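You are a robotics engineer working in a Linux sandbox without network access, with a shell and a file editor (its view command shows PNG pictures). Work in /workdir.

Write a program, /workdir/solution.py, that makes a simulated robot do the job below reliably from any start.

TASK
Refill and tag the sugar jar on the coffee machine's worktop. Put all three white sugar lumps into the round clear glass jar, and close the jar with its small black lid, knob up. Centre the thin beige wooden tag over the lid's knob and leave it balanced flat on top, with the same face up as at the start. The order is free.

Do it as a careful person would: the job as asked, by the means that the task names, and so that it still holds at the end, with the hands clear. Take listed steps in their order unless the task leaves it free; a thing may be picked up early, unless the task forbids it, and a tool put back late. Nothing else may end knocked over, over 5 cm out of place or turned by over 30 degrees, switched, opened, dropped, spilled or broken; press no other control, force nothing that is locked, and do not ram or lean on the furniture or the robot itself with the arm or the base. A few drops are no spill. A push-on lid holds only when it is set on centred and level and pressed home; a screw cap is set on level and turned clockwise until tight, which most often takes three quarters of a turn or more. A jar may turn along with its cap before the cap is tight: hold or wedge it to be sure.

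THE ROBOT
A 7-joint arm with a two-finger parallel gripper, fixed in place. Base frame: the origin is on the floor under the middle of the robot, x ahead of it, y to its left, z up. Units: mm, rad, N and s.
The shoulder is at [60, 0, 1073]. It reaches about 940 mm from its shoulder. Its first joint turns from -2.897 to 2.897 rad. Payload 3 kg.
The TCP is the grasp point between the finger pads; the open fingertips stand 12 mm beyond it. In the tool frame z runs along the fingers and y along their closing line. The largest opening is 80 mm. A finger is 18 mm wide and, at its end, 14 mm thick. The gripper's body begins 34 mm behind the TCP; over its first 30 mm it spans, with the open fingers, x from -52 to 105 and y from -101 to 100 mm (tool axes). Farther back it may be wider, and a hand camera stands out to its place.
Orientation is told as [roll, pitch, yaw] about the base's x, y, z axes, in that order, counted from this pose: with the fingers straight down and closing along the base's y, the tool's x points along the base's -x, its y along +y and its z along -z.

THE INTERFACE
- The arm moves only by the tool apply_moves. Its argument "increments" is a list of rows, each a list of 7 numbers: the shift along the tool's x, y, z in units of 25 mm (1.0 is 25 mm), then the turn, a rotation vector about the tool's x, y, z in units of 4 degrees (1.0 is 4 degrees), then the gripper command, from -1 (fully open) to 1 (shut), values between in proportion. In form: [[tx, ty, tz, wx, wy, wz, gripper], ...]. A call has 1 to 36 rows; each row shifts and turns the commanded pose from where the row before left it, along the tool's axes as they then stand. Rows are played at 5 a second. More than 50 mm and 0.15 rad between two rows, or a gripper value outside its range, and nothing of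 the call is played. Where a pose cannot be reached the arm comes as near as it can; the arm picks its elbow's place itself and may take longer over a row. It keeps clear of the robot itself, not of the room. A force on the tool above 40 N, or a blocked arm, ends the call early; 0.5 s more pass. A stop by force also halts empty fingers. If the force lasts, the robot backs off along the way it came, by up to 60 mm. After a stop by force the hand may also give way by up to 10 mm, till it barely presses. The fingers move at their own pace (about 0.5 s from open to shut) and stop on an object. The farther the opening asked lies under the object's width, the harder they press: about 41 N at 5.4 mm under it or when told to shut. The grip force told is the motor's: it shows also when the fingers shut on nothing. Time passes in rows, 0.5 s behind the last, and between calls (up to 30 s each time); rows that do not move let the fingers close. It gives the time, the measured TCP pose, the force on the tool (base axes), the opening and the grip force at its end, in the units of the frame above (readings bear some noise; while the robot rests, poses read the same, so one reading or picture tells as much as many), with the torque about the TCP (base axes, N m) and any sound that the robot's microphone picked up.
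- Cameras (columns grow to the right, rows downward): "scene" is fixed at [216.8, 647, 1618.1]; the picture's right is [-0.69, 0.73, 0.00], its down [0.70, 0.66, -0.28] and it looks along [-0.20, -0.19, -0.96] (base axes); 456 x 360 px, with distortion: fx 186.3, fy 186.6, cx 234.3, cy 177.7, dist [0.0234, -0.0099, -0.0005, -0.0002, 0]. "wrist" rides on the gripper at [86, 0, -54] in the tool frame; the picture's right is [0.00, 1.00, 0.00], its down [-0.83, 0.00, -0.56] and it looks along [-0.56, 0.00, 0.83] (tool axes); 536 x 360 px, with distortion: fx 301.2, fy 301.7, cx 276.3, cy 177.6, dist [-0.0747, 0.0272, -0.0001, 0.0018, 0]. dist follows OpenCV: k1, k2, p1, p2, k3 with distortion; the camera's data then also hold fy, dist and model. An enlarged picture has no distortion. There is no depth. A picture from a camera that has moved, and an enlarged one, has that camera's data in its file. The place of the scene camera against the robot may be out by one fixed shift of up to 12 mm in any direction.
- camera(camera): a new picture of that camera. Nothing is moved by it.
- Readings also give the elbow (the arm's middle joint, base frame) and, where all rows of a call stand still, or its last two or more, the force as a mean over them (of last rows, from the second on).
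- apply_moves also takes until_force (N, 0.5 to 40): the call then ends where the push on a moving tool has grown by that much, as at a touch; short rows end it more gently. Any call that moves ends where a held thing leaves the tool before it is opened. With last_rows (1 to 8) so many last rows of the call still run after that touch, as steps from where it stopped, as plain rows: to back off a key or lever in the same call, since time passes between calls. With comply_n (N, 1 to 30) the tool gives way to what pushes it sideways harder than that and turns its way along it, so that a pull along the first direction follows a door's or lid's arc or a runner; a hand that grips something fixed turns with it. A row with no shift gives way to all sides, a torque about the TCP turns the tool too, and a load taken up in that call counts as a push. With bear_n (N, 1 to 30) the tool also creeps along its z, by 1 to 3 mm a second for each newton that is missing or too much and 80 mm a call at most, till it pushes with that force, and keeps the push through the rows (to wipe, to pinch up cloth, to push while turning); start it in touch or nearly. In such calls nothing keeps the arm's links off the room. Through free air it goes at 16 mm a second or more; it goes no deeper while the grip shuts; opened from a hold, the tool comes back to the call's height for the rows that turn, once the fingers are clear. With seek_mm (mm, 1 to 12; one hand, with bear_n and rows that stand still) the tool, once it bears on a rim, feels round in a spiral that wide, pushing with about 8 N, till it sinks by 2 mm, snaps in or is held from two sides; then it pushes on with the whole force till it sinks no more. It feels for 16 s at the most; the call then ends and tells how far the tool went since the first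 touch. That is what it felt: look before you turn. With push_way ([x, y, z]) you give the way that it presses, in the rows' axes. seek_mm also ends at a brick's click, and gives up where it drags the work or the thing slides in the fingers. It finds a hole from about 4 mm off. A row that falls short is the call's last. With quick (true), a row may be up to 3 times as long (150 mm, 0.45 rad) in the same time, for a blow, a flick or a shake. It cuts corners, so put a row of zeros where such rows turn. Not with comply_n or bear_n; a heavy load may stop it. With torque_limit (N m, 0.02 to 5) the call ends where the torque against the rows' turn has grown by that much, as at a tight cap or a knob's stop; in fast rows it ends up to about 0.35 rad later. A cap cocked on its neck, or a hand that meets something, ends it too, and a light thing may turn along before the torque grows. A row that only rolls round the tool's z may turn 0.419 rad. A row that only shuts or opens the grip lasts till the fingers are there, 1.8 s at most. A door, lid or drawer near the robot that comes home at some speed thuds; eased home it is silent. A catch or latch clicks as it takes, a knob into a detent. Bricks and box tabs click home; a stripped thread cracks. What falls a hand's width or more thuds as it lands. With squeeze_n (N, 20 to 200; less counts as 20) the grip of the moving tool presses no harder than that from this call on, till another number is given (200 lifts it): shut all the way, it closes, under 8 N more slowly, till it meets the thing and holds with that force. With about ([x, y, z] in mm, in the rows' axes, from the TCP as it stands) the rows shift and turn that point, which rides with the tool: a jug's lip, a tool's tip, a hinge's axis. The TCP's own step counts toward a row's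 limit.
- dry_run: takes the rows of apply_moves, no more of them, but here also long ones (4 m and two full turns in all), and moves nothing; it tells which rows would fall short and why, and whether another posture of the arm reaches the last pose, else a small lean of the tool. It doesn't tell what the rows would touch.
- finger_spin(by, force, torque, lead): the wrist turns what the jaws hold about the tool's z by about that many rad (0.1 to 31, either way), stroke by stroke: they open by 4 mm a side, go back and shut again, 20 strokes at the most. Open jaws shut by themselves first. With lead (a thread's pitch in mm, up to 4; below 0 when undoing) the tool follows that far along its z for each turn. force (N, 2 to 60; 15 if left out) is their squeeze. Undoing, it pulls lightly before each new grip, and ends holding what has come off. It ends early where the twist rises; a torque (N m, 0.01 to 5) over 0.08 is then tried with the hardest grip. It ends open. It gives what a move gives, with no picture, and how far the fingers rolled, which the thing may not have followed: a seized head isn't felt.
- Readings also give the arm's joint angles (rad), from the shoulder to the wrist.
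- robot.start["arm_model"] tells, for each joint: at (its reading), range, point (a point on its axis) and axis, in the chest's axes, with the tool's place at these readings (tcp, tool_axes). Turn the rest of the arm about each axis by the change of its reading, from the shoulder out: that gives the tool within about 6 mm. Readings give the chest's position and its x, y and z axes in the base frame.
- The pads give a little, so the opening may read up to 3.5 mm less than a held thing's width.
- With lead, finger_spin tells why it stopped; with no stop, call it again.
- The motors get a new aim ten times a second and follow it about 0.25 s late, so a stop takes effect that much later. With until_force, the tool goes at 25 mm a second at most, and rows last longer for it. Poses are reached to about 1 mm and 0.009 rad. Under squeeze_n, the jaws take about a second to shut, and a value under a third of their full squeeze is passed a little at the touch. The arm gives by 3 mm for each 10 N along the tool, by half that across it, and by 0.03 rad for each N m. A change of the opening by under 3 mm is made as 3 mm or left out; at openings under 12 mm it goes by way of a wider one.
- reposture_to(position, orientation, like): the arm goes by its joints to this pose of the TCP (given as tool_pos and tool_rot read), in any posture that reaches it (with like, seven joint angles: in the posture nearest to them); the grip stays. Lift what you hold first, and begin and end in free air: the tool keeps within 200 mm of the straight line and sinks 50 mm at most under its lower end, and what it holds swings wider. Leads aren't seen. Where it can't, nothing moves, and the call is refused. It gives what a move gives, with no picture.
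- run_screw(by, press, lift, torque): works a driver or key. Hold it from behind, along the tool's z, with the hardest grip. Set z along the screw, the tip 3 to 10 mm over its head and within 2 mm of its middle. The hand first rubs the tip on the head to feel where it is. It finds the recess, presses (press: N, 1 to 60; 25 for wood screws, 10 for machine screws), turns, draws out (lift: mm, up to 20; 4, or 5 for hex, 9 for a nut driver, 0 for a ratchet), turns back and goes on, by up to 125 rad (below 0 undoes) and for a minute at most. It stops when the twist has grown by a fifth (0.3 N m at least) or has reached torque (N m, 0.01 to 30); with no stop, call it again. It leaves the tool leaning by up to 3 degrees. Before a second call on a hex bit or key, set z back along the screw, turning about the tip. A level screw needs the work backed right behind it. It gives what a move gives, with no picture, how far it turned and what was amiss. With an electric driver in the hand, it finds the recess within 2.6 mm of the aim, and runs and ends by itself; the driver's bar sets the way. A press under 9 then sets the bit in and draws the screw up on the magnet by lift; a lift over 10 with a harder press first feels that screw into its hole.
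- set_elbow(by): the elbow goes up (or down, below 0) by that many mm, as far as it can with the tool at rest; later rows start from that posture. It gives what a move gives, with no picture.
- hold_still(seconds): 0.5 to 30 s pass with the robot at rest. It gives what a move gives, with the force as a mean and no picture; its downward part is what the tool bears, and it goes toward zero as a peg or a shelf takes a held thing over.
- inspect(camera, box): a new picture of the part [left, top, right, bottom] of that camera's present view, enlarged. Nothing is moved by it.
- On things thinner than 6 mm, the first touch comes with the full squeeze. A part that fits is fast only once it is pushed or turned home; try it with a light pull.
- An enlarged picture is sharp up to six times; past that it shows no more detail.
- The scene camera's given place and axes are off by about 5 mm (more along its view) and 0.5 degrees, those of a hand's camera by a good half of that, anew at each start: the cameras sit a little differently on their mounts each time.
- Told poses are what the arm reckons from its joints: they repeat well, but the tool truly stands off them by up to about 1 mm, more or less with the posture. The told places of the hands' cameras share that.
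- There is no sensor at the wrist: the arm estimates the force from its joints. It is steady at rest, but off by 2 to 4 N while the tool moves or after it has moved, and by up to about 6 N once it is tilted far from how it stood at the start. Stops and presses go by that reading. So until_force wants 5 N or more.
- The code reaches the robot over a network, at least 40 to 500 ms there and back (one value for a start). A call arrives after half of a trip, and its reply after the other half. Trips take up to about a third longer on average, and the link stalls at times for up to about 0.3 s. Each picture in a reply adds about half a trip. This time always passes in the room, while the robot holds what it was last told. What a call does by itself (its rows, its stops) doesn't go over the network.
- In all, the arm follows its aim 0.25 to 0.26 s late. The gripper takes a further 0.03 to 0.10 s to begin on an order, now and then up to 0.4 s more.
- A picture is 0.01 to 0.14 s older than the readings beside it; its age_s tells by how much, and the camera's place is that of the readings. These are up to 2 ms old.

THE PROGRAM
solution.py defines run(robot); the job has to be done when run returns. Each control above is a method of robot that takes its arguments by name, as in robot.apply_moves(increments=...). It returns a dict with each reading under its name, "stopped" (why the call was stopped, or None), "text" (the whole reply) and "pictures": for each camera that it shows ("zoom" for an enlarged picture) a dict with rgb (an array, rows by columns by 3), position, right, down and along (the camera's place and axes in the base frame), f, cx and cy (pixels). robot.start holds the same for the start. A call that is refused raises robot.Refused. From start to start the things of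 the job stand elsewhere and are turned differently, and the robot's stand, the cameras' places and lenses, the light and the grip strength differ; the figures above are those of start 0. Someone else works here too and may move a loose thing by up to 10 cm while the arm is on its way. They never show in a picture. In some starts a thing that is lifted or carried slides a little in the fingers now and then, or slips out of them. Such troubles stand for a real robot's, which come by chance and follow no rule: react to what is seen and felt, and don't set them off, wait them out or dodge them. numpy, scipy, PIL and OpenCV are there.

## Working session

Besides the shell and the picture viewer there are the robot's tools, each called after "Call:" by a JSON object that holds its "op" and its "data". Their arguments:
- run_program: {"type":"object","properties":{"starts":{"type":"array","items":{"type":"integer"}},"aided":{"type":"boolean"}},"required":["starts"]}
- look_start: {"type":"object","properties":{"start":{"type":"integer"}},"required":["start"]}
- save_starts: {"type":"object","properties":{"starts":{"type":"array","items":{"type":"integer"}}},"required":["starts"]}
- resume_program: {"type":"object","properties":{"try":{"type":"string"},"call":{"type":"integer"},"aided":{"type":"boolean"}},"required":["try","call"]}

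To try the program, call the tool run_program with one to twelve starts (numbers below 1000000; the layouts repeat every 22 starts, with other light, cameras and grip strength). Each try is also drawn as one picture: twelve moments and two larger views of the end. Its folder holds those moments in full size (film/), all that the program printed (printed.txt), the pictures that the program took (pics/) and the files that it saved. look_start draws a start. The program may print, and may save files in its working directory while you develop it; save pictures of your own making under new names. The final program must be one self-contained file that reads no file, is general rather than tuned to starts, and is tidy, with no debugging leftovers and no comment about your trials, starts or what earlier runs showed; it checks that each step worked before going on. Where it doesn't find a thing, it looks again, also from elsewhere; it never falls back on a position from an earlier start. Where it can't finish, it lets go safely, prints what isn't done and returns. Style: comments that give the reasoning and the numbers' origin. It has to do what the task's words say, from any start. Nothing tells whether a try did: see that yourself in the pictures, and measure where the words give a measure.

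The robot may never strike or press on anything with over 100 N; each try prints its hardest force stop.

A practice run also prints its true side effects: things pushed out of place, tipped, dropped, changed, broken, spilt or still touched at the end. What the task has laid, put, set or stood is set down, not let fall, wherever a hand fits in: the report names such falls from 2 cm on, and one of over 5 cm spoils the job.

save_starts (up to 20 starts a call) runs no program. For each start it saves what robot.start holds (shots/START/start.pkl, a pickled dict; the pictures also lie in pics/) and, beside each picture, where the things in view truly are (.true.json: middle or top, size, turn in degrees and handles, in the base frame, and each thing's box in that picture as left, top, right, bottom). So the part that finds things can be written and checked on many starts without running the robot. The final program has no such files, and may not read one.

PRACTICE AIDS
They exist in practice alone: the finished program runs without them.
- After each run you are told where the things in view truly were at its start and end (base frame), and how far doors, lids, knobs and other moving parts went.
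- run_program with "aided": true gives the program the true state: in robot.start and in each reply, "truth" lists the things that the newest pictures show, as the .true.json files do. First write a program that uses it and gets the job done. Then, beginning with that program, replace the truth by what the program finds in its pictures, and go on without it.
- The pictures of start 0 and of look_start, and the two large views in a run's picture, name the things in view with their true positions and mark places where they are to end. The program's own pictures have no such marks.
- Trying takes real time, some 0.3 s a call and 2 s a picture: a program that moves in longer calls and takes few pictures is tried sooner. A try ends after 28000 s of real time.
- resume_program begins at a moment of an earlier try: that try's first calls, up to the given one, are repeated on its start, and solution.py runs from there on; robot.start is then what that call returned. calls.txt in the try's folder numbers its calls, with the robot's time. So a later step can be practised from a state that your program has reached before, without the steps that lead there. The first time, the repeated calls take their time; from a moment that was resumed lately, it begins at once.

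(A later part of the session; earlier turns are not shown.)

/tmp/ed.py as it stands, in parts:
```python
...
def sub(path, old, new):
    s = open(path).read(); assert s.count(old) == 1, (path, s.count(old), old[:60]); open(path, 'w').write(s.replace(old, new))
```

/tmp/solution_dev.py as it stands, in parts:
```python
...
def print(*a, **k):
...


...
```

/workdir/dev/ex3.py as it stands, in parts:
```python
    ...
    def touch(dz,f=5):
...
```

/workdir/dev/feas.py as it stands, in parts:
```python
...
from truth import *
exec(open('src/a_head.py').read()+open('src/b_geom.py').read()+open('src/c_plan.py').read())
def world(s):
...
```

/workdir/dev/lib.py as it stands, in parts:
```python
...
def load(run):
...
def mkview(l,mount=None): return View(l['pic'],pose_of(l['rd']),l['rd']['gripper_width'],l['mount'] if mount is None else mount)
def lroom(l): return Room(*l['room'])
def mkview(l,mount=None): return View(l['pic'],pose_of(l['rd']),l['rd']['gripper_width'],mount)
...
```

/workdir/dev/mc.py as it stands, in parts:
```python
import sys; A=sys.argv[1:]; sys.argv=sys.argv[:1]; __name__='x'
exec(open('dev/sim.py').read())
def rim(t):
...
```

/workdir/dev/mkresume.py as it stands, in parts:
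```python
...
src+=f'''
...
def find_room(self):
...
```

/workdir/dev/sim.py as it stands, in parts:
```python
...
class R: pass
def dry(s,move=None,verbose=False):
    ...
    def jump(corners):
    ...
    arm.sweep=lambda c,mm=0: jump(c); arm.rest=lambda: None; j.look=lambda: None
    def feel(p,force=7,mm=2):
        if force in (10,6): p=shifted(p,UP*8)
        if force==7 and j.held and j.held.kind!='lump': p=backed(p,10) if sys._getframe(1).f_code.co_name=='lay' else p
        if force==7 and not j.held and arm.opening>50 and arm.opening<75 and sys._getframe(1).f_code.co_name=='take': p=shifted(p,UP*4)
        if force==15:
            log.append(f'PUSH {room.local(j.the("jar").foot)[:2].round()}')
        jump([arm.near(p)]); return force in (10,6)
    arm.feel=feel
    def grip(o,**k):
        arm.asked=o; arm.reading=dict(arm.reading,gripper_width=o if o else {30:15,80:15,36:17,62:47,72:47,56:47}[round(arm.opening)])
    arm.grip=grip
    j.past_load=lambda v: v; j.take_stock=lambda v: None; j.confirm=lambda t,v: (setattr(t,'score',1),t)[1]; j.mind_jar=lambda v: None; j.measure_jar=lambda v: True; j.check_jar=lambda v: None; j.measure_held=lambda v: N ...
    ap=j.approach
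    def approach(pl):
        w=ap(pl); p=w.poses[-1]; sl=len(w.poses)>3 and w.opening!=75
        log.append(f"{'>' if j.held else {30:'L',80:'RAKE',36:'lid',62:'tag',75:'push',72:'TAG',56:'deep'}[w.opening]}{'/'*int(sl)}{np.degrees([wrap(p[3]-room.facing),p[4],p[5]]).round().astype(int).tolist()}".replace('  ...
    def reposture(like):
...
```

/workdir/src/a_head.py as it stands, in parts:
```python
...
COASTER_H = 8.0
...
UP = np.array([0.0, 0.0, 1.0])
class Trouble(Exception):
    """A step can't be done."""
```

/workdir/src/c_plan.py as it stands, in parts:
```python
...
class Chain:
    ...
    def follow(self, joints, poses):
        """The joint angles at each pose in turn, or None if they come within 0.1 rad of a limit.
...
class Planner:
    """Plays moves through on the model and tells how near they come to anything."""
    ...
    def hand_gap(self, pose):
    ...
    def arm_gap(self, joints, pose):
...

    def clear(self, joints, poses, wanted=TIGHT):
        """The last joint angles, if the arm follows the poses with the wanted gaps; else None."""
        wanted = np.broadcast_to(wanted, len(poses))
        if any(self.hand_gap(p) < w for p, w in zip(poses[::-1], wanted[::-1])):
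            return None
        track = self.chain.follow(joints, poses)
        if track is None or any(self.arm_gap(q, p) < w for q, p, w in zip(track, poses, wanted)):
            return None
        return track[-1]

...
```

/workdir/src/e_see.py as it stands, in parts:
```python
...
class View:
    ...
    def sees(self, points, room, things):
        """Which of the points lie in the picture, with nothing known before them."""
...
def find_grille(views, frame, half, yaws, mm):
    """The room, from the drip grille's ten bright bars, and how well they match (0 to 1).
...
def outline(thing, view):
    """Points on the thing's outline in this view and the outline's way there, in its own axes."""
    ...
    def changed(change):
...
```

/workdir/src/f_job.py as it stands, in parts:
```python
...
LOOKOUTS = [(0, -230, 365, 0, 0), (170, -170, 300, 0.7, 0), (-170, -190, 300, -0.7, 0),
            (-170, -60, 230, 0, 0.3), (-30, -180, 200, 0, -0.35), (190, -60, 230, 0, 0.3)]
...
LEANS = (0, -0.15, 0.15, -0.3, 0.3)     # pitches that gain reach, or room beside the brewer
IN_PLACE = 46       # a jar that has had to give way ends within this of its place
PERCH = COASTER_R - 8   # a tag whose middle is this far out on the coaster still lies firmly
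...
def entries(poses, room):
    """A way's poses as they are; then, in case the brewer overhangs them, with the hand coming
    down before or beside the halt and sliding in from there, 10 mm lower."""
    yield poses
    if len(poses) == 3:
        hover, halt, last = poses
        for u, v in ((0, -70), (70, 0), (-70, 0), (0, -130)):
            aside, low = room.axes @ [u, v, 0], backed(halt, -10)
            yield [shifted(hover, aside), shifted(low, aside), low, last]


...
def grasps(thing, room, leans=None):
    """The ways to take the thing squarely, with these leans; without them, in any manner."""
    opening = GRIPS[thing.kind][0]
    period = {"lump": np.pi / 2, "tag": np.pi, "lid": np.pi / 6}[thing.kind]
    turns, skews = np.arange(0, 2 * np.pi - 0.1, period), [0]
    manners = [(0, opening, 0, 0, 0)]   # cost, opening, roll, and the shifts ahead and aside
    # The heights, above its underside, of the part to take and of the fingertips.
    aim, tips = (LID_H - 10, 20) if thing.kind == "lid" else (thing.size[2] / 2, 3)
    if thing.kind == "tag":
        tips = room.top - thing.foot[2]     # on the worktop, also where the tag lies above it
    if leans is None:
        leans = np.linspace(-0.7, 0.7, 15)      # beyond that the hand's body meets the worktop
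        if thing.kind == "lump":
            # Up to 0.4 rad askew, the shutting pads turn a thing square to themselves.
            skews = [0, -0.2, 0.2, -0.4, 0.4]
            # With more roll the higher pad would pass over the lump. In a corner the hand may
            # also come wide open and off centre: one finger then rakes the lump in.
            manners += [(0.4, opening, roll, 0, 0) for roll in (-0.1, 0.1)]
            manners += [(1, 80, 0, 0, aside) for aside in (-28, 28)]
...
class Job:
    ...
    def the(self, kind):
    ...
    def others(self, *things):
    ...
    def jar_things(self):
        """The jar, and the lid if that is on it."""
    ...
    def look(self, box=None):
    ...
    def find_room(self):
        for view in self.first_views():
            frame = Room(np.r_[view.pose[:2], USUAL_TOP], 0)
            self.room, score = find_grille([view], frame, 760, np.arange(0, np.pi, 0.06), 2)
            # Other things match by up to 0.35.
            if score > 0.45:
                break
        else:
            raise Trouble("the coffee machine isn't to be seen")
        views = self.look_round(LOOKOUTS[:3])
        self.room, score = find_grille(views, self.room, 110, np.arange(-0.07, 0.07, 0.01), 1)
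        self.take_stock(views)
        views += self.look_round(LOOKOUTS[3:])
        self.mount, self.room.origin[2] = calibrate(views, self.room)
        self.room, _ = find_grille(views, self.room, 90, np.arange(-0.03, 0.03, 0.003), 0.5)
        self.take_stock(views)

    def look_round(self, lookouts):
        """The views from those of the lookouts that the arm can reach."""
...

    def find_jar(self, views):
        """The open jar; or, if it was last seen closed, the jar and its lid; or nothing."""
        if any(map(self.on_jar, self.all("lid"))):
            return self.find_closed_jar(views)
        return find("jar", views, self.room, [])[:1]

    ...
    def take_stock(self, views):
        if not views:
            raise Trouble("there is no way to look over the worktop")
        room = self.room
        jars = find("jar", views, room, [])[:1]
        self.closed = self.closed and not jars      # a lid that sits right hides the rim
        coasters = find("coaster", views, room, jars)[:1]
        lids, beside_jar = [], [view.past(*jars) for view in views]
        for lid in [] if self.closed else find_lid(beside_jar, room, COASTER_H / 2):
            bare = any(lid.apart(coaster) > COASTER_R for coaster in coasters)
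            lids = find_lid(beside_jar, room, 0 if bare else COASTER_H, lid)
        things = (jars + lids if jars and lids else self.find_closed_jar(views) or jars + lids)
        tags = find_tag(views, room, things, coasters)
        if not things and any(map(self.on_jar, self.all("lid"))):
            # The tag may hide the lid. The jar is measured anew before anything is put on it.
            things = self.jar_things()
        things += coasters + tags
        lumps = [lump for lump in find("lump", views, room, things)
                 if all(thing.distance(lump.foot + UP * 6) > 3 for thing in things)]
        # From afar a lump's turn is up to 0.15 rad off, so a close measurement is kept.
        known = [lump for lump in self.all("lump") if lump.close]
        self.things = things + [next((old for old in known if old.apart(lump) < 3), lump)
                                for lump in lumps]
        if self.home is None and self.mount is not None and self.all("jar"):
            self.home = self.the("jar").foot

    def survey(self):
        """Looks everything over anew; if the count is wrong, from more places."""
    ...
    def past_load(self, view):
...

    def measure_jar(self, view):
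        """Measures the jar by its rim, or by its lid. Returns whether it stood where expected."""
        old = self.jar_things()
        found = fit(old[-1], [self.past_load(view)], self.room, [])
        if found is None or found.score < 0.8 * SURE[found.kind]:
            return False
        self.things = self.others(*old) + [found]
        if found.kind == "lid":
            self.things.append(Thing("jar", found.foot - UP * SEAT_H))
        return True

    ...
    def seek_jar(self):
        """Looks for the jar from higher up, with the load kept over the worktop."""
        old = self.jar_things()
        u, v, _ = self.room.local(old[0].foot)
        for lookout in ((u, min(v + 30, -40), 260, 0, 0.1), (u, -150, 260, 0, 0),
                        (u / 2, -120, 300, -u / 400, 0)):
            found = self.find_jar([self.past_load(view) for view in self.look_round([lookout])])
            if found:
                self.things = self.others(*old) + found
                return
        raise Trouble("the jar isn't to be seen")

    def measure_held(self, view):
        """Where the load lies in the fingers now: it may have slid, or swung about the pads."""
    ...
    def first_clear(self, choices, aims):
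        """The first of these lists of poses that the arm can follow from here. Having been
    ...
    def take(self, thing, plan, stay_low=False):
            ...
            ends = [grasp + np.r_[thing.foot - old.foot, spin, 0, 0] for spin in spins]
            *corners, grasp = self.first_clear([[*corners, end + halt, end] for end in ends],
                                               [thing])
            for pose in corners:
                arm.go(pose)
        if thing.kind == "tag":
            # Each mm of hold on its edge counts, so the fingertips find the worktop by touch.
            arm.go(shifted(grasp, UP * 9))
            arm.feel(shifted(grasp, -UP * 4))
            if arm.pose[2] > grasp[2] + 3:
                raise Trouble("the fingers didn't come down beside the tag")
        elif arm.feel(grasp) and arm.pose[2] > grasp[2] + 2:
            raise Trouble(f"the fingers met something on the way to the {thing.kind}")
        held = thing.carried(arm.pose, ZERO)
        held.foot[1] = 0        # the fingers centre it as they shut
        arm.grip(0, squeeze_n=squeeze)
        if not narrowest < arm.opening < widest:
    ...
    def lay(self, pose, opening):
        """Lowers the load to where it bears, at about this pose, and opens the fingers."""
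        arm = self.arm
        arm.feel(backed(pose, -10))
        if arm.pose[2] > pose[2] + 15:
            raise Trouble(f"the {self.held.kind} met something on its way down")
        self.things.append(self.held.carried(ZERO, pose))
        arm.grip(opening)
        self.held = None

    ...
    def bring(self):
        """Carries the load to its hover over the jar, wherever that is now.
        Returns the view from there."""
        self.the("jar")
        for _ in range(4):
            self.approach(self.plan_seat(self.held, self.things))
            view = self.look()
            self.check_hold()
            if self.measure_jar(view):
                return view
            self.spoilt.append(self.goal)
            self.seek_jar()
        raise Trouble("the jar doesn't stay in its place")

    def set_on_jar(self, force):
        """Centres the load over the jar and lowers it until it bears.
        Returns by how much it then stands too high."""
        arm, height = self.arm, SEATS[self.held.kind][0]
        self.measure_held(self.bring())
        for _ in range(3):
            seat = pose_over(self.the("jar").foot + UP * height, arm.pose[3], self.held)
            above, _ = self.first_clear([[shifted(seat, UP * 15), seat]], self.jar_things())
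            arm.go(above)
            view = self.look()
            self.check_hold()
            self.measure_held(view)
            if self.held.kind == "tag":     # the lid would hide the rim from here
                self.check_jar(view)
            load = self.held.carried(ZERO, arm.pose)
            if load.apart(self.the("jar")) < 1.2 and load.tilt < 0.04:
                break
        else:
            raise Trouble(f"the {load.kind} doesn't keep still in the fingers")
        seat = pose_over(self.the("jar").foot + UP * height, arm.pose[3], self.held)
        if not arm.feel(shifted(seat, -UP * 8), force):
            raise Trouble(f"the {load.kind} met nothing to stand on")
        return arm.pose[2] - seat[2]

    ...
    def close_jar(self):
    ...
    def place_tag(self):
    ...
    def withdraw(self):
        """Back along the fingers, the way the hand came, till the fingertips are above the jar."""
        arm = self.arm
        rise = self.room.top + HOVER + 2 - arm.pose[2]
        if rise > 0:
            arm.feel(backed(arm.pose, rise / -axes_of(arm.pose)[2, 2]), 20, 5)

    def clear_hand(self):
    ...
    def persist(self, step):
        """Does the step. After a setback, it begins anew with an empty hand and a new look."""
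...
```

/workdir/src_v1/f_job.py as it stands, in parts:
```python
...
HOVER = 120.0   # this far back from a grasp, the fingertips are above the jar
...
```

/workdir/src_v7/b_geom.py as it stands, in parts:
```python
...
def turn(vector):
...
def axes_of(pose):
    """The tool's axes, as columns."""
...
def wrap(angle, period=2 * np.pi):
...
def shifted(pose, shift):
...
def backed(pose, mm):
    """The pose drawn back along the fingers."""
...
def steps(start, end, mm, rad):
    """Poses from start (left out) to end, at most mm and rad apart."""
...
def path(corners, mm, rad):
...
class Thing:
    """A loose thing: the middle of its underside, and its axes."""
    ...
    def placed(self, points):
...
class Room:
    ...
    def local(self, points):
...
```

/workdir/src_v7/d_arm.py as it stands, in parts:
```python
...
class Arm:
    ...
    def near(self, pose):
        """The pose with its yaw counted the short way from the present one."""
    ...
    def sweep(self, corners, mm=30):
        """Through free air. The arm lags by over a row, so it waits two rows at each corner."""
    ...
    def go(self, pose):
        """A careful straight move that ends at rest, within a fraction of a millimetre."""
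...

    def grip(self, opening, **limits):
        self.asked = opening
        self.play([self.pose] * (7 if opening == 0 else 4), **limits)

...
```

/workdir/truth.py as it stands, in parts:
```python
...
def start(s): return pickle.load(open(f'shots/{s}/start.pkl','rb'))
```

View /tmp/o.png

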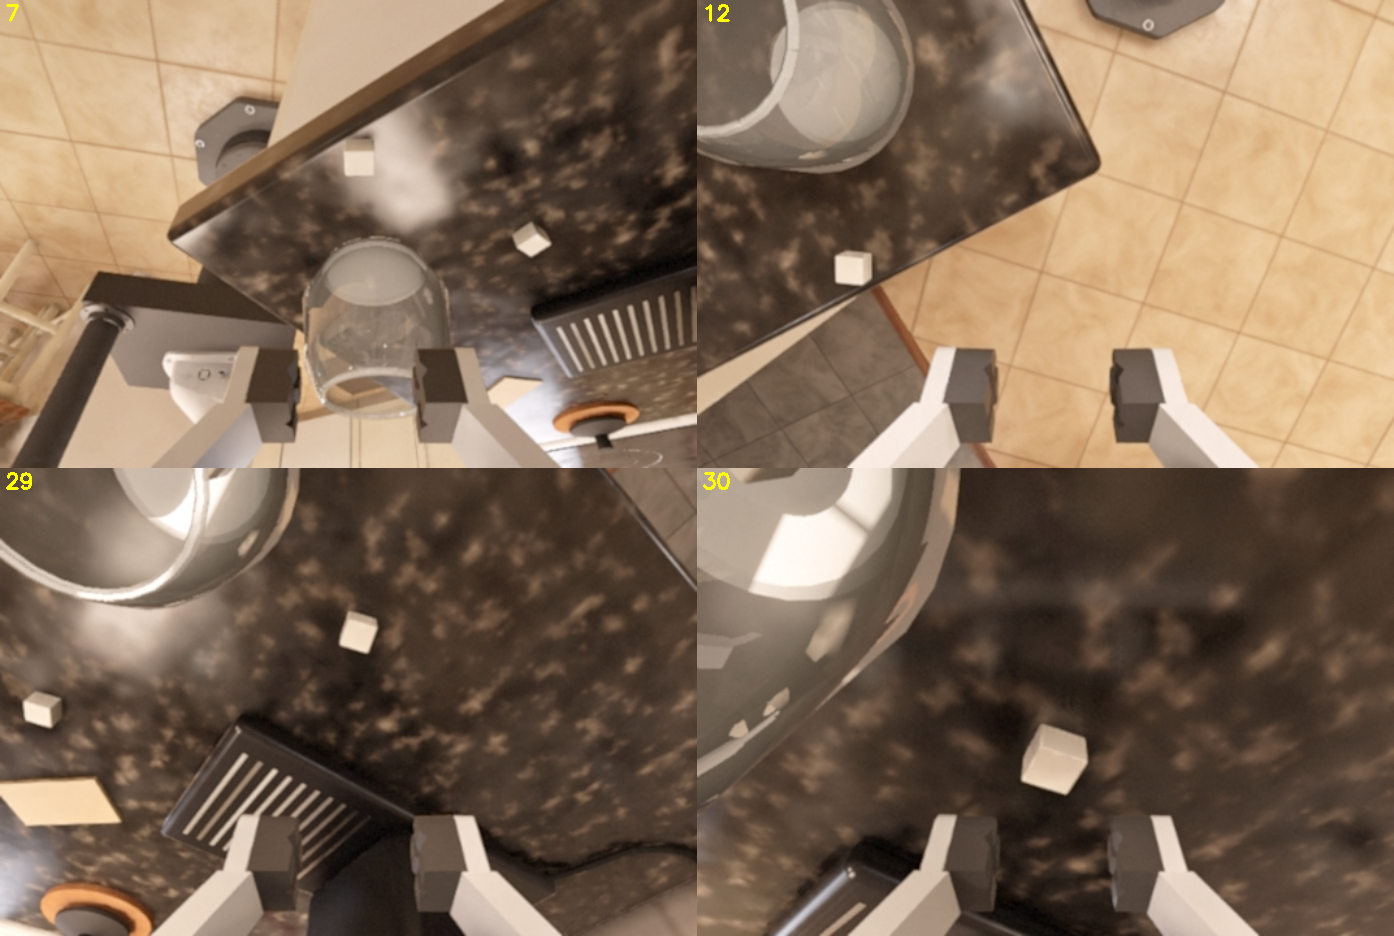

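```bash
cd /workdir; python3 dev/t31.py 027_start97 38 39 49 32; cat > solution.py <<'E'
def run(robot):
    r=robot.hold_still(seconds=0.5); print(r['tool_pos'],r['ft_force'],r['joint angles'],r['elbow'])
    r=robot.apply_moves(increments=[[0,0,2/25,0,0,0,1]]*11,until_force=7); print(r['text'][:700])
    for rep in range(2):
        r=robot.apply_moves(increments=[[0,0,-2/25,0,0,0,1]]*3); r=robot.hold_still(seconds=0.5)
        if rep==0:
            r=robot.apply_moves(increments=[[0,0,1/25,0,0,0,1]]*12,until_force=7); print(r['stopped'],r['tool_pos'],r['ft_force'])
        else:
            for k in range(9):
                r=robot.apply_moves(increments=[[0,0,1/25,0,0,0,1]]+[[0,0,0,0,0,0,1]]*2); print(r['stopped'],r['tool_pos'],r['ft_force'],r['ft_torque'])
E
```

```text
(no output)
```

View /tmp/o.png

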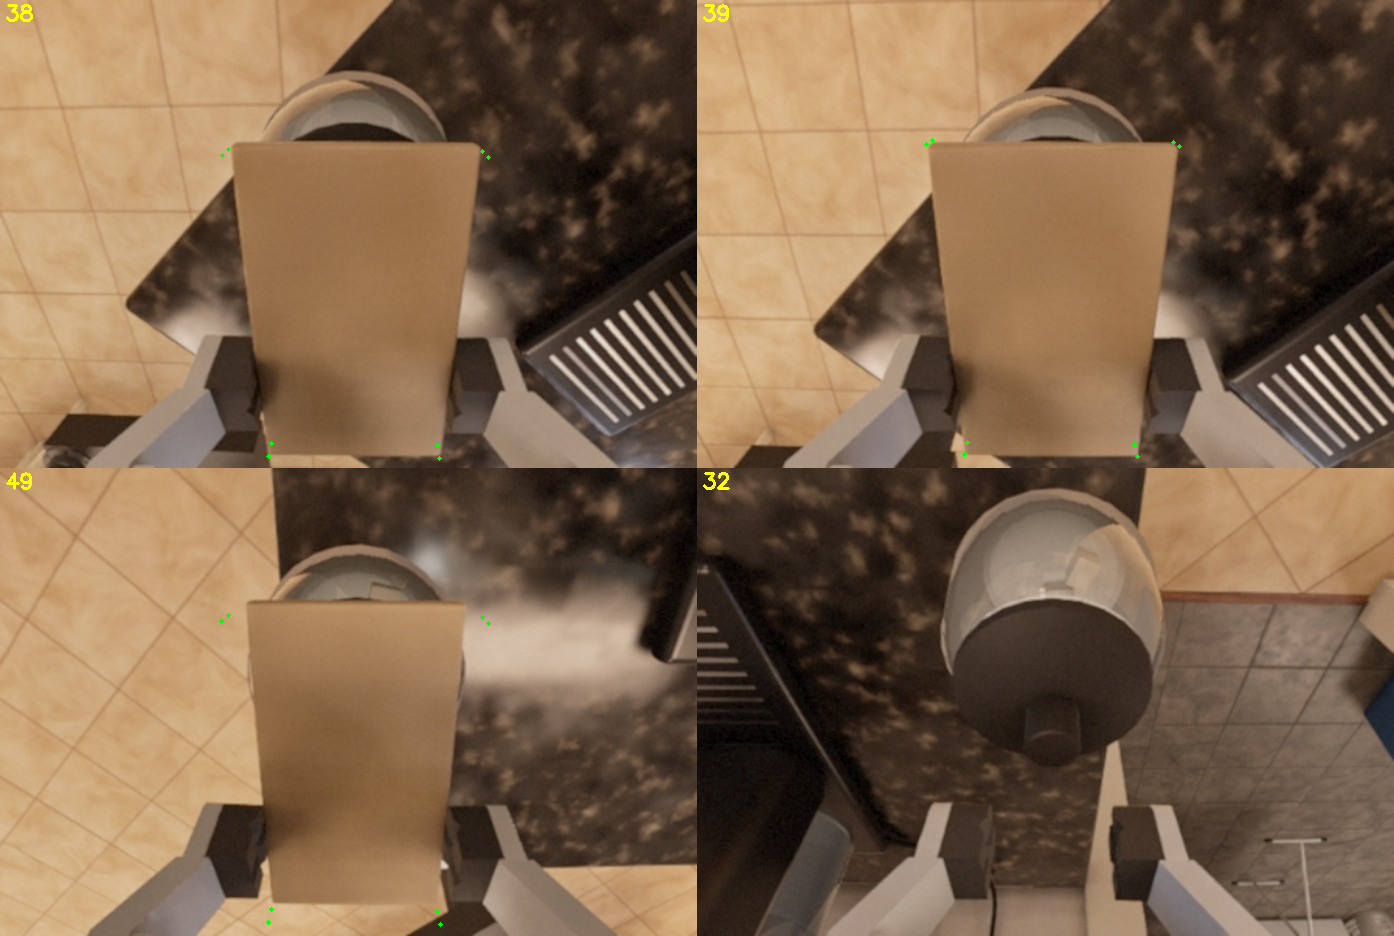

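Call:
{"op": "resume_program", "data": {"try": "027_start92", "call": 171, "aided": true}}

```text
start 92: the program ran to its end; ended at 356 s after 16 calls; force stops 0; side effects: cork coaster is still touched; wooden jar tag is still touched; picture: runs/028_start92/film.png
truly, at the start (base frame, mm): sugar lump middle [582.0, 497.0, 921.0], turned -12.0 degrees; sugar lump jar middle [269.0, 595.0, 962.0], turned -173.0 degrees; sugar lump middle [426.0, 651.0, 921.0], turned 39.0 degrees; sugar lump middle [487.0, 424.0, 921.0], turned -154.0 degrees; sugar jar lid middle [679.0, 382.0, 941.0], turned -45.0 degrees; wooden jar tag middle [593.0, 322.0, 917.0], turned -27.0 degrees; brew button middle [489.0, 588.0, 1114.0], slid to -0.0 (shut 0.0, open 3.0); brewer pod lid middle [546.0, 617.0, 1190.0], turned to -0.0 degrees (shut 0.0, open 85.0)
truly, at the end (base frame, mm): sugar lump jar middle [269.0, 595.0, 962.0], turned -174.0 degrees; sugar jar lid middle [269.0, 595.0, 1022.0], turned -45.0 degrees; wooden jar tag middle [641.0, 356.0, 925.0], turned 35.0 degrees; cork coaster middle [679.0, 382.0, 919.0], turned -45.0 degrees; pod coffee brewer middle [608.0, 679.0, 1043.0], turned -45.0 degrees; brew button middle [489.0, 588.0, 1114.0], slid to -0.0 (shut 0.0, open 3.0); water pitcher middle [891.0, 576.0, 1100.0], turned -25.0 degrees; brewer pod lid middle [546.0, 617.0, 1190.0], turned to -0.0 degrees (shut 0.0, open 85.0); brewer water tank middle [677.0, 748.0, 1033.0], turned -45.0 degrees
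truly, parts that move: brew button slides from 0 (shut) to 3 (open) mm: -0 at the start, -0 to -0 on the way, -0 at the end; brewer pod lid turns from 0 (shut) to 85 (open) degrees: -0 at the start, -0 to -0 on the way, -0 at the end; brewer cup size dial turns from 0 (shut) to 90 (open) degrees: 0 at the start, 0 to 0 on the way, 0 at the end; coffee corner cupboard right door turns from 0 (shut) to 100 (open) degrees: 0 at the start, 0 to 0 on the way, 0 at the end
[641.2, 356.7, 948.0] [-0.2, -0.7, -1.3] [0.356, 0.541, 0.23, 1.639, -0.14, 0.979, -3.124] [271.0, 97.9, 1302.1]
time_s: 336.7
tool_pos: [641.0, 356.8, 936.5]
tool_rot: [0.0, 0.002, -2.526]
ft_force: [0.2, 0.8, 0.1]
ft_torque: [-0.09, 0.13, 0.08]
gripper_width: 47.1
gripper_force: 17.0
joint angles: [0.382, 0.552, 0.199, 1.651, -0.127, 0.949, -3.131]
elbow: [272.0, 103.0, 1300.1]
joints allow a turn about the tool's z of: [5.76, -0.873]
chest position: [0.0, 0.1, 1073.1]
chest axes: [[1.0, 0.0, 0.0], [0.0, 1.0, 0.0], [0.0, 0.0, 1.0]]
stopped in row 9: the force on the tool changed by as much as was asked; the commanded pose now lies on the row's line, as far along as the tool got
stopped in row 9: the force on the tool changed by as much as was asked; the commanded pose now lies on the row's line, as far along as the tool got [641.2, 356.8, 936.3] [0.7, 0.5, 0.2]
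None [642.1, 356.7, 941.2] [-0.2, -0.8, -3.1] [0.14, 0.0, 0.07]
None [640.7, 356.8, 940.4] [0.5, 1.0, -1.2] [-0.03, 0.03, 0.13]
None [640.8, 357.0, 939.3] [0.0, 1.5, -0.3] [-0.13, -0.01, 0.19]
None [640.9, 356.7, 938.4] [0.4, 1.0, 0.0] [-0.05, 0.02, 0.16]
None [640.8, 356.6, 937.2] [0.7, 1.1, -0.6] [-0.07, 0.08, 0.16]
None [640.8, 356.8, 936.5] [0.7, 0.5, -0.2] [-0.02, 0.08, 0.18]
None [640.9, 356.9, 936.4] [1.3, 0.4, 2.0] [0.04, 0.1, 0.15]
None [640.9, 356.9, 936.4] [0.3, -0.3, 3.8] [0.05, 0.11, 0.16]
None [640.9, 356.9, 936.4] [-0.4, -0.7, 5.6] [0.06, 0.13, 0.17]
```

```bash
cd /workdir; grep "approach" runs/020_start75/dbg.txt | tail -4; cat > /tmp/e1.py <<'E'
exec(open('/tmp/ed.py').read())
F='src/f_job.py'; C='src/c_plan.py'; D='src/d_arm.py'
sub(C,'''    def clear(self, joints, poses, wanted=TIGHT):
''','''    def least_gap(self, joints, poses):
        track = self.chain.follow(joints, poses)
        if track is None:
            return -np.inf
        return min(min(self.hand_gap(p), self.arm_gap(q, p)) for q, p in zip(track, poses))

    def clear(self, joints, poses, wanted=TIGHT):
''')
sub(F,'''        for u, v in ((0, -70), (70, 0), (-70, 0), (0, -130)):
            aside, low = room.axes @ [u, v, 0], backed(halt, -10)
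''','''        for aside in ASIDES @ room.axes.T:
            low = backed(halt, -10)
''')
sub(F,'''IN_PLACE = 46 ''','''# Shifts that take the hand out from under the brewer's overhang, in the room's axes.
ASIDES = np.array([(0, -70, 0), (70, 0, 0), (-70, 0, 0), (0, -130, 0)])
IN_PLACE = 46 ''')
sub(F,'''        """Back along the fingers, the way the hand came, till the fingertips are above the jar."""
        arm = self.arm
        rise = self.room.top + HOVER + 2 - arm.pose[2]
        if rise > 0:
            arm.feel(backed(arm.pose, rise / -axes_of(arm.pose)[2, 2]), 20, 5)
''','''        """Back along the fingers till their tips are above the jar. From under the brewer's
        overhang the hand first slides out, just high enough to pass over lumps and tag."""
        arm, planner, here = self.arm, self.planner(self.things), self.arm.pose
        height = here[2] - self.room.top
        if height > HOVER - 3:
            return
        low, high = (backed(here, max(h - height, 0) / -axes_of(here)[2, 2]) for h in (32, HOVER))
        choices = [[high]] + [[low, shifted(low, aside), shifted(high, aside)]
                              for aside in ASIDES @ self.room.axes.T]
        gaps = [planner.least_gap(arm.joints, path([here, *way], 15, 1)) for way in choices]
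        for pose in choices[np.argmax(np.minimum(gaps, planner.TIGHT))]:
            before = arm.pose
            if arm.feel(pose, 15, 5):
                arm.sweep([before], 5)
                raise Trouble("the hand met something on its way out")
''')
sub(F,'''            found = self.find_jar([self.past_load(view) for view in self.look_round([lookout])])
            if found:
                self.things = self.others(*old) + found
                return
''','''            for view in self.look_round([lookout]):
                found = self.find_jar([self.past_load(view)])
                if found:
                    self.things = self.others(*old) + found
                    return
''')
sub(F,'''        views = self.look_round(LOOKOUTS[:3])
        self.room, score = find_grille(views''','''        views = self.look_over()
        self.room, _ = find_grille(views''')
sub(F,'''    def find_jar(self, views):
''','''    def look_over(self):
        views = self.look_round(LOOKOUTS[:3])
        if not views:
            raise Trouble("there is no way to look over the worktop")
        return views

    def find_jar(self, views):
''')
sub(F,'''        if not views:
            raise Trouble("there is no way to look over the worktop")
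        room = self.room
''','''        room = self.room
''')
sub(F,'''        views = self.look_round(LOOKOUTS[:3])
        self.take_stock(views)
''','''        views = self.look_over()
        self.take_stock(views)
''')
sub(F,'''    def measure_jar(self, view):
''','''    def hides_jar(self, view):
        """Whether the load leaves less than a quarter of the rim or lid in view."""
        top = self.jar_things()[-1]
        return self.past_load(view).sees(top.placed(outline(top, view)[0]), self.room,
                                         []).mean() < 0.25

    def peek(self):
        """A view of the jar past the load: from a little ahead, aside or above."""
        pose = self.arm.pose
        choices = [[shifted(pose, turn(UP * pose[3]) @ shift)]
                   for shift in ((30, 0, 5), (0, 40, 5), (0, -40, 5), (0, 0, 45))]
        self.arm.go(*self.first_clear(choices, []))
        return self.look()

    def measure_jar(self, view):
''')
sub(F,'''        """Carries the load to its hover over the jar, wherever that is now.
        Returns the view from there."""
''','''        """Carries the load to its hover over the jar, wherever that is now, and measures both."""
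''')
sub(F,'''            if self.measure_jar(view):
                return view
''','''            if self.held.kind != "lump":
                self.measure_held(view)
            if self.measure_jar(self.peek() if self.hides_jar(view) else view):
                return
''')
sub(F,'''        self.measure_held(self.bring())
''','''        self.bring()
''')
sub(F,'''            if self.held.kind == "tag":     # the lid would hide the rim from here
''','''            if self.held.kind == "tag" and not self.hides_jar(view):
''')
sub(D,'''    def grip(self, opening, **limits):
''','''    def touch(self, pose, force=7):
        """The same for a touch that is meant: at 5 mm a second, since the contacts are stiff."""
        return self.feel(pose, force, 1)

    def grip(self, opening, **limits):
''')
sub(F,'arm.feel(shifted(grasp, -UP * 4))','arm.touch(shifted(grasp, -UP * 4))')
sub(F,'arm.feel(backed(pose, -10))','arm.touch(backed(pose, -10))')
sub(F,'if not arm.feel(shifted(seat, -UP * 8), force):','if not arm.touch(shifted(seat, -UP * 8), force):')
sub('dev/sim.py',"    arm.feel=feel\n","    arm.feel=feel; arm.touch=lambda p,force=7: touch(p,force); j.hides_jar=lambda v: False\n    def touch(p,force):\n        who=sys._getframe(2).f_code.co_name\n        jump([arm.near(shifted(p,UP*8) if who=='set_on_jar' else backed(p,10) if who=='lay' else shifted(p,UP*4))]); return True\n")
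sub('dev/sim.py',"        if force==15:\n","        if force==15 and mm==3:\n")
E
python3 /tmp/e1.py; cat > dev/t49.py <<'E'
exec(open('dev/lib.py').read())
import os
class R: pass
r=R(); r.start=start(1)
from collections import defaultdict
S=defaultdict(list)
for run in sorted(glob.glob('runs/020_*')+glob.glob('runs/027_*')):
    L=load(run[5:])
    for k,l in enumerate(L):
        if not l['held'] or not l['tag'].startswith(('bring','set_on')): continue
        v=mkview(l,l['mount']); j=Job(r); j.room=lroom(l); j.things=[Thing(*t) for t in l['things']]; j.held=Thing(*l['held'])
        top=j.jar_things()[-1]
        s=j.past_load(v).sees(top.placed(outline(top,v)[0]),j.room,[]).mean()
        S[j.held.kind,l['tag'].split('/')[0]].append((round(s,2),round(np.degrees(v.pose[4]))))
for k,x in S.items(): print(k,[(float(a),b) for a,b in sorted(x)[:12]],float(max(x)[0]))
# withdrawal choices at the moments of 94 and 78, and at every low look
for run,ks in (('027_start94',[40,24]),('027_start78',[37])):
    L=load(run); r.start=start(int(run[9:])%22)
    for k in ks:
        l=L[k]; j=Job(r); j.room=lroom(l); j.things=[Thing(*t) for t in l['things']]; j.arm.reading=l['rd']
        P=j.planner(j.things); lg=Planner.least_gap; G=[]
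        Planner.least_gap=lambda *a:(G.append(lg(*a)),G[-1])[1]
        j.arm.feel=lambda p,*a: print('   ->',j.room.local(p[:3]))
        print(run,k,j.room.local(j.arm.pose[:3])); j.withdraw(); print('  ',np.array(G)); Planner.least_gap=lg
E
python3 dev/t49.py
```

```text
[155|27|341s] approach: [151.8 -63.1  15. ] [57.1  0.   0. ] open 62 q3 0.28
[175|29|375s] approach: [220.1 -22.9  20.7] [120.5   0.3  -0.1] open 62 q3 0.44
[184|30|397s] approach: [207.  -31.3  16.2] [120.9   8.6   0. ] open 56 q3 0.44
[205|32|441s] approach: [-233.7    4.2  130.5] [-135.     8.5    0.1] open 62 q3 0.73
('lump', 'bring') [(0.85, 0), (0.85, 0), (0.86, 0), (0.86, 0), (0.86, 0), (0.86, 0), (0.86, 0), (0.86, 0), (0.86, 0), (0.86, 0), (0.88, 0), (0.88, 0)] 1.0
('lid', 'bring') [(0.43, 0), (0.44, 0), (0.44, 0), (0.44, 0), (0.44, 0), (0.46, 0), (0.46, 0), (0.46, 0), (0.47, 0), (0.47, 0), (0.47, 0), (0.47, 0)] 0.56
('lid', 'set_on_jar') [(0.28, 0), (0.28, 1), (0.29, 0), (0.29, 0), (0.29, 0), (0.29, 0), (0.29, 0), (0.29, 0), (0.29, 1), (0.31, 0), (0.31, 0), (0.31, 0)] 0.39
('tag', 'bring') [(0.17, 8), (0.19, 8), (0.23, 8), (0.34, 0), (0.35, 0), (0.36, 0), (0.37, 0), (0.37, 0), (0.37, 1), (0.38, 0), (0.39, -1), (0.39, 0)] 0.57
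('tag', 'set_on_jar') [(0.0, 12), (0.15, 10), (0.24, 2), (0.26, 4), (0.26, 5), (0.26, 5), (0.29, 0), (0.29, 3), (0.3, 1), (0.3, 2), (0.3, 2), (0.31, 0)] 0.48
027_start94 40 [ 86.84 -64.42  32.7 ]
   -> [ 86.84 -64.42  32.7 ]
   -> [  86.84 -134.42   32.7 ]
   -> [  86.95 -135.25  148.  ]
   [-23.01  10.55  10.55 -31.12  10.55]
027_start94 24 [-98.71 102.18  39.4 ]
   -> [-98.71 102.18  39.4 ]
   -> [-98.71 -27.82  39.4 ]
   -> [-133.07  -39.57  148.  ]
   [-27.49 -27.4  -42.27 -28.07   8.34]
027_start78 37 [140.29 -18.24  32.26]
   -> [140.29 -18.24  32.26]
   -> [140.29 -88.24  32.26]
   -> [140.15 -88.42 148.  ]
   [-17.6   11.73  11.73 -40.38  11.73]
```

```bash
cd /workdir; cat > /tmp/e1.py <<'E'
exec(open('/tmp/ed.py').read())
F='src/f_job.py'
sub(F,'''        overhang the hand first slides out, just high enough to pass over lumps and tag."""
''','''        overhang the hand first slides out, as it came in."""
''')
sub(F,'''        low, high = (backed(here, max(h - height, 0) / -axes_of(here)[2, 2]) for h in (32, HOVER))
        choices = [[high]] + [[low, shifted(low, aside), shifted(high, aside)]
                              for aside in ASIDES @ self.room.axes.T]
''','''        high = backed(here, (HOVER - height) / -axes_of(here)[2, 2])
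        choices = [[high]] + [[low, shifted(low, aside), shifted(high, aside)]
                              for low in (backed(here, 20), here)
                              for aside in ASIDES @ self.room.axes.T]
''')
E
python3 /tmp/e1.py; cat > dev/t50.py <<'E'
# every pose on every planned way of every layout: is the withdrawal clear by the model?
import sys; A=sys.argv[1:]; sys.argv=sys.argv[:1]; __name__='x'
exec(open('dev/sim.py').read())
_ap=Job.approach
def approach(self,plan):
    w=_ap(self,plan); arm=self.arm; keep=arm.reading; feel=arm.feel; q=arm.joints; prev=arm.pose
    for i,p in enumerate(w.poses[1:]):
        p=arm.near(p); tr=self.chain.follow(q,steps(prev,p,15,.1))
        if tr is None: print('  nofollow'); break
        q=tr[-1]; prev=p
        arm.reading=dict(keep,**{'joint angles':q,'tool_pos':p[:3],'tool_rot':[-p[5],p[4],wrap(p[3])]})
        lg=Planner.least_gap; G=[]; Planner.least_gap=lambda *a:(G.append(lg(*a)),G[-1])[1]; arm.feel=lambda *a:False
        self.withdraw(); Planner.least_gap=lg
        if G:
            c=int(np.argmax(np.minimum(G,6)))
            if G[c]<3 and not self.held or c and len(w.poses)<4: print('  ',cur,self.held and self.held.kind,w.opening,i+1,len(w.poses),'choice',c,'%.1f'%G[c],'straight %.1f'%G[0])
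    arm.reading=keep; arm.feel=feel
    if self.held and self.held.kind=='tag' and w.poses[-1][2]>self.room.top+100:
        p=arm.pose; P=self.planner(self.things)
        print(cur,'peek',[P.clear(arm.joints,steps(p,shifted(p,turn(UP*p[3])@s),15,1),3) is not None for s in ((30, 0, 5), (0, 40, 5), (0, -40, 5), (0, 0, 45))])
    return w
Job.approach=approach
for cur in range(*map(int,A)): dry(cur)
E
python3 dev/t50.py 0 11 > /tmp/s1.txt 2>&1 & cd /workdir; sleep 1; python3 dev/t50.py 11 22 > /tmp/s2.txt 2>&1; wait; cat /tmp/s1.txt /tmp/s2.txt
```

```text
0 peek [True, True, True, True]
1 peek [True, True, True, True]
2 peek [True, True, True, True]
3 peek [True, True, True, True]
4 peek [True, True, True, True]
5 peek [True, True, True, True]
   6 None 75 3 4 choice 0 -2.7 straight -2.7
6 peek [True, True, True, False]
7 peek [True, True, True, True]
8 peek [False, True, True, True]
9 peek [True, True, True, True]
10 peek [True, True, True, True]
11 peek [True, True, True, True]
12 peek [True, True, True, True]
13 peek [False, True, True, True]
14 peek [True, True, True, True]
15 peek [False, False, True, False]
16 peek [True, True, True, True]
17 peek [True, True, True, True]
18 peek [True, True, True, True]
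19 peek [False, False, True, False]
20 peek [True, True, True, True]
21 peek [True, True, False, True]
```

Call:
{"op": "save_starts", "data": {"starts": [94]}}

```text
shots/94: start.pkl, pics/000_scene.true.json, pics/000_wrist.true.json
```

```bash
cd /workdir; cat > /tmp/body.py <<'E'
def work(self):
    self.find_room(); self.closed=True; self.filled=3; self.home=self.the('jar').foot
    self.clear_hand(); self.survey(); self.persist(self.place_tag)
Job.work=work
E
python3 dev/mkresume.py 027_start94 94 40 /tmp/body.py; python3 -c "
import pickle; print(pickle.load(open('runs/027_start94/log.pkl','rb'))[40]['call'])"
```

```text
230
```

Call:
{"op": "resume_program", "data": {"try": "027_start94", "call": 230, "aided": true}}

```text
start 94: the program ran to its end; ended at 670 s after 85 calls; force stops 0; side effects: none; picture: runs/030_start94/film.png
truly, at the start (base frame, mm): sugar lump middle [360.0, 315.0, 921.0], turned -40.0 degrees; sugar lump jar middle [621.0, 441.0, 962.0], turned 27.0 degrees; sugar lump middle [681.0, 385.0, 921.0], turned -135.0 degrees; sugar lump middle [519.0, 252.0, 921.0], turned -81.0 degrees; sugar jar lid middle [856.0, 64.0, 941.0], turned -45.0 degrees; wooden jar tag middle [687.0, 141.0, 917.0], turned -21.0 degrees
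truly, at the end (base frame, mm): sugar lump middle [624.0, 473.0, 929.0], turned 93.0 degrees; sugar lump jar middle [615.0, 446.0, 962.0], turned 20.0 degrees; sugar jar lid middle [615.0, 446.0, 1022.0], turned -89.0 degrees; wooden jar tag middle [615.0, 447.0, 1042.0], turned 158.0 degrees; pod coffee brewer middle [785.0, 361.0, 1043.0], turned -45.0 degrees; brewer pod lid middle [722.0, 299.0, 1190.0], turned to -0.0 degrees (shut 0.0, open 85.0); brewer water tank middle [854.0, 430.0, 1033.0], turned -45.0 degrees; pod coffee brewer cord middle [839.0, 621.0, 951.0]; pod coffee brewer plug middle [857.0, 674.0, 1085.0], turned -45.0 degrees
truly, parts that move: brewer pod lid turns from 0 (shut) to 85 (open) degrees: -0 at the start, -0 to -0 on the way, -0 at the end; coffee corner cupboard left door turns from 0 (shut) to 100 (open) degrees: 0 at the start, 0 to 0 on the way, 0 at the end; brew button slides from 0 (shut) to 3 (open) mm: -0 at the start, -0 to -0 on the way, -0 at the end; brewer cup size dial turns from 0 (shut) to 90 (open) degrees: 0 at the start, 0 to 0 on the way, 0 at the end
```

```bash
cd /workdir; cat > /tmp/e1.py <<'E'
exec(open('/tmp/ed.py').read())
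F='src/f_job.py'
sub(F,'''    if thing.kind == "tag":
        tips = room.top - thing.foot[2]     # on the worktop, also where the tag lies above it
''','''    if thing.kind == "tag":     # down to the worktop, also from the coaster
        tips = max(room.top - thing.foot[2], -COASTER_H)
''')
E
python3 /tmp/e1.py; grep -c "take: lump" runs/027_*/dbg.txt | tr '\n' ' '; cat > dev/t51.py <<'E'
# can a tag that lies on the knob, or a lid that lies on the jar, be taken again?
import sys; A=sys.argv[1:]; sys.argv=sys.argv[:1]; __name__='x'
exec(open('dev/sim.py').read())
for s in range(*map(int,A)):
    def move(room,T): T[:]=[t for t in T if t.kind!='lump']
    ok,j=dry(s,move); j.look_round(LOOKOUTS[:1]); out=[]
    t=j.the('tag'); j.things=j.others(t)+[t.changed([4,3,0])]
    try: j.place_tag(); out.append('tag ok')
    except Trouble as e: out.append('tag '+str(e))
    j.held=None; j.things=j.others(j.the('tag')); j.look_round(LOOKOUTS[:1])
    try: j.close_jar(); out.append('lid ok')
    except Trouble as e: out.append('lid '+str(e))
    print(s,out,flush=True)
E
python3 dev/t51.py 0 11 > /tmp/s1.txt 2>&1 & cd /workdir; sleep 1; python3 dev/t51.py 11 22 > /tmp/s2.txt 2>&1; wait; cat /tmp/s1.txt /tmp/s2.txt; ./mk.sh
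```

```text
runs/027_start71/dbg.txt:3 runs/027_start78/dbg.txt:3 runs/027_start79/dbg.txt:3 runs/027_start81/dbg.txt:3 runs/027_start87/dbg.txt:3 runs/027_start89/dbg.txt:3 runs/027_start90/dbg.txt:3 runs/027_start92/dbg.txt:3 runs/027_start93/dbg.txt:3 runs/027_start94/dbg.txt:3 runs/027_start96/dbg.txt:3 runs/027_start97/dbg.txt:3 0 ['tag ok', 'lid ok']
1 ['tag ok', 'lid ok']
2 ['tag ok', 'lid ok']
3 ['tag ok', 'lid ok']
4 ['tag ok', 'lid ok']
5 ['tag ok', 'lid ok']
6 ['tag ok', 'lid ok']
7 ['tag ok', 'lid ok']
8 ['tag ok', 'lid ok']
9 ['tag ok', 'lid ok']
10 ['tag ok', 'lid ok']
11 ['tag ok', 'lid ok']
12 ['tag ok', 'lid ok']
13 ['tag ok', 'lid ok']
14 ['tag ok', 'lid ok']
15 ['tag ok', 'lid ok']
16 ['tag ok', 'lid ok']
17 ['tag ok', 'lid ok']
18 ['tag ok', 'lid ok']
19 ['tag ok', 'lid ok']
20 ['tag ok', 'lid ok']
21 ['tag ok', 'lid ok']
```

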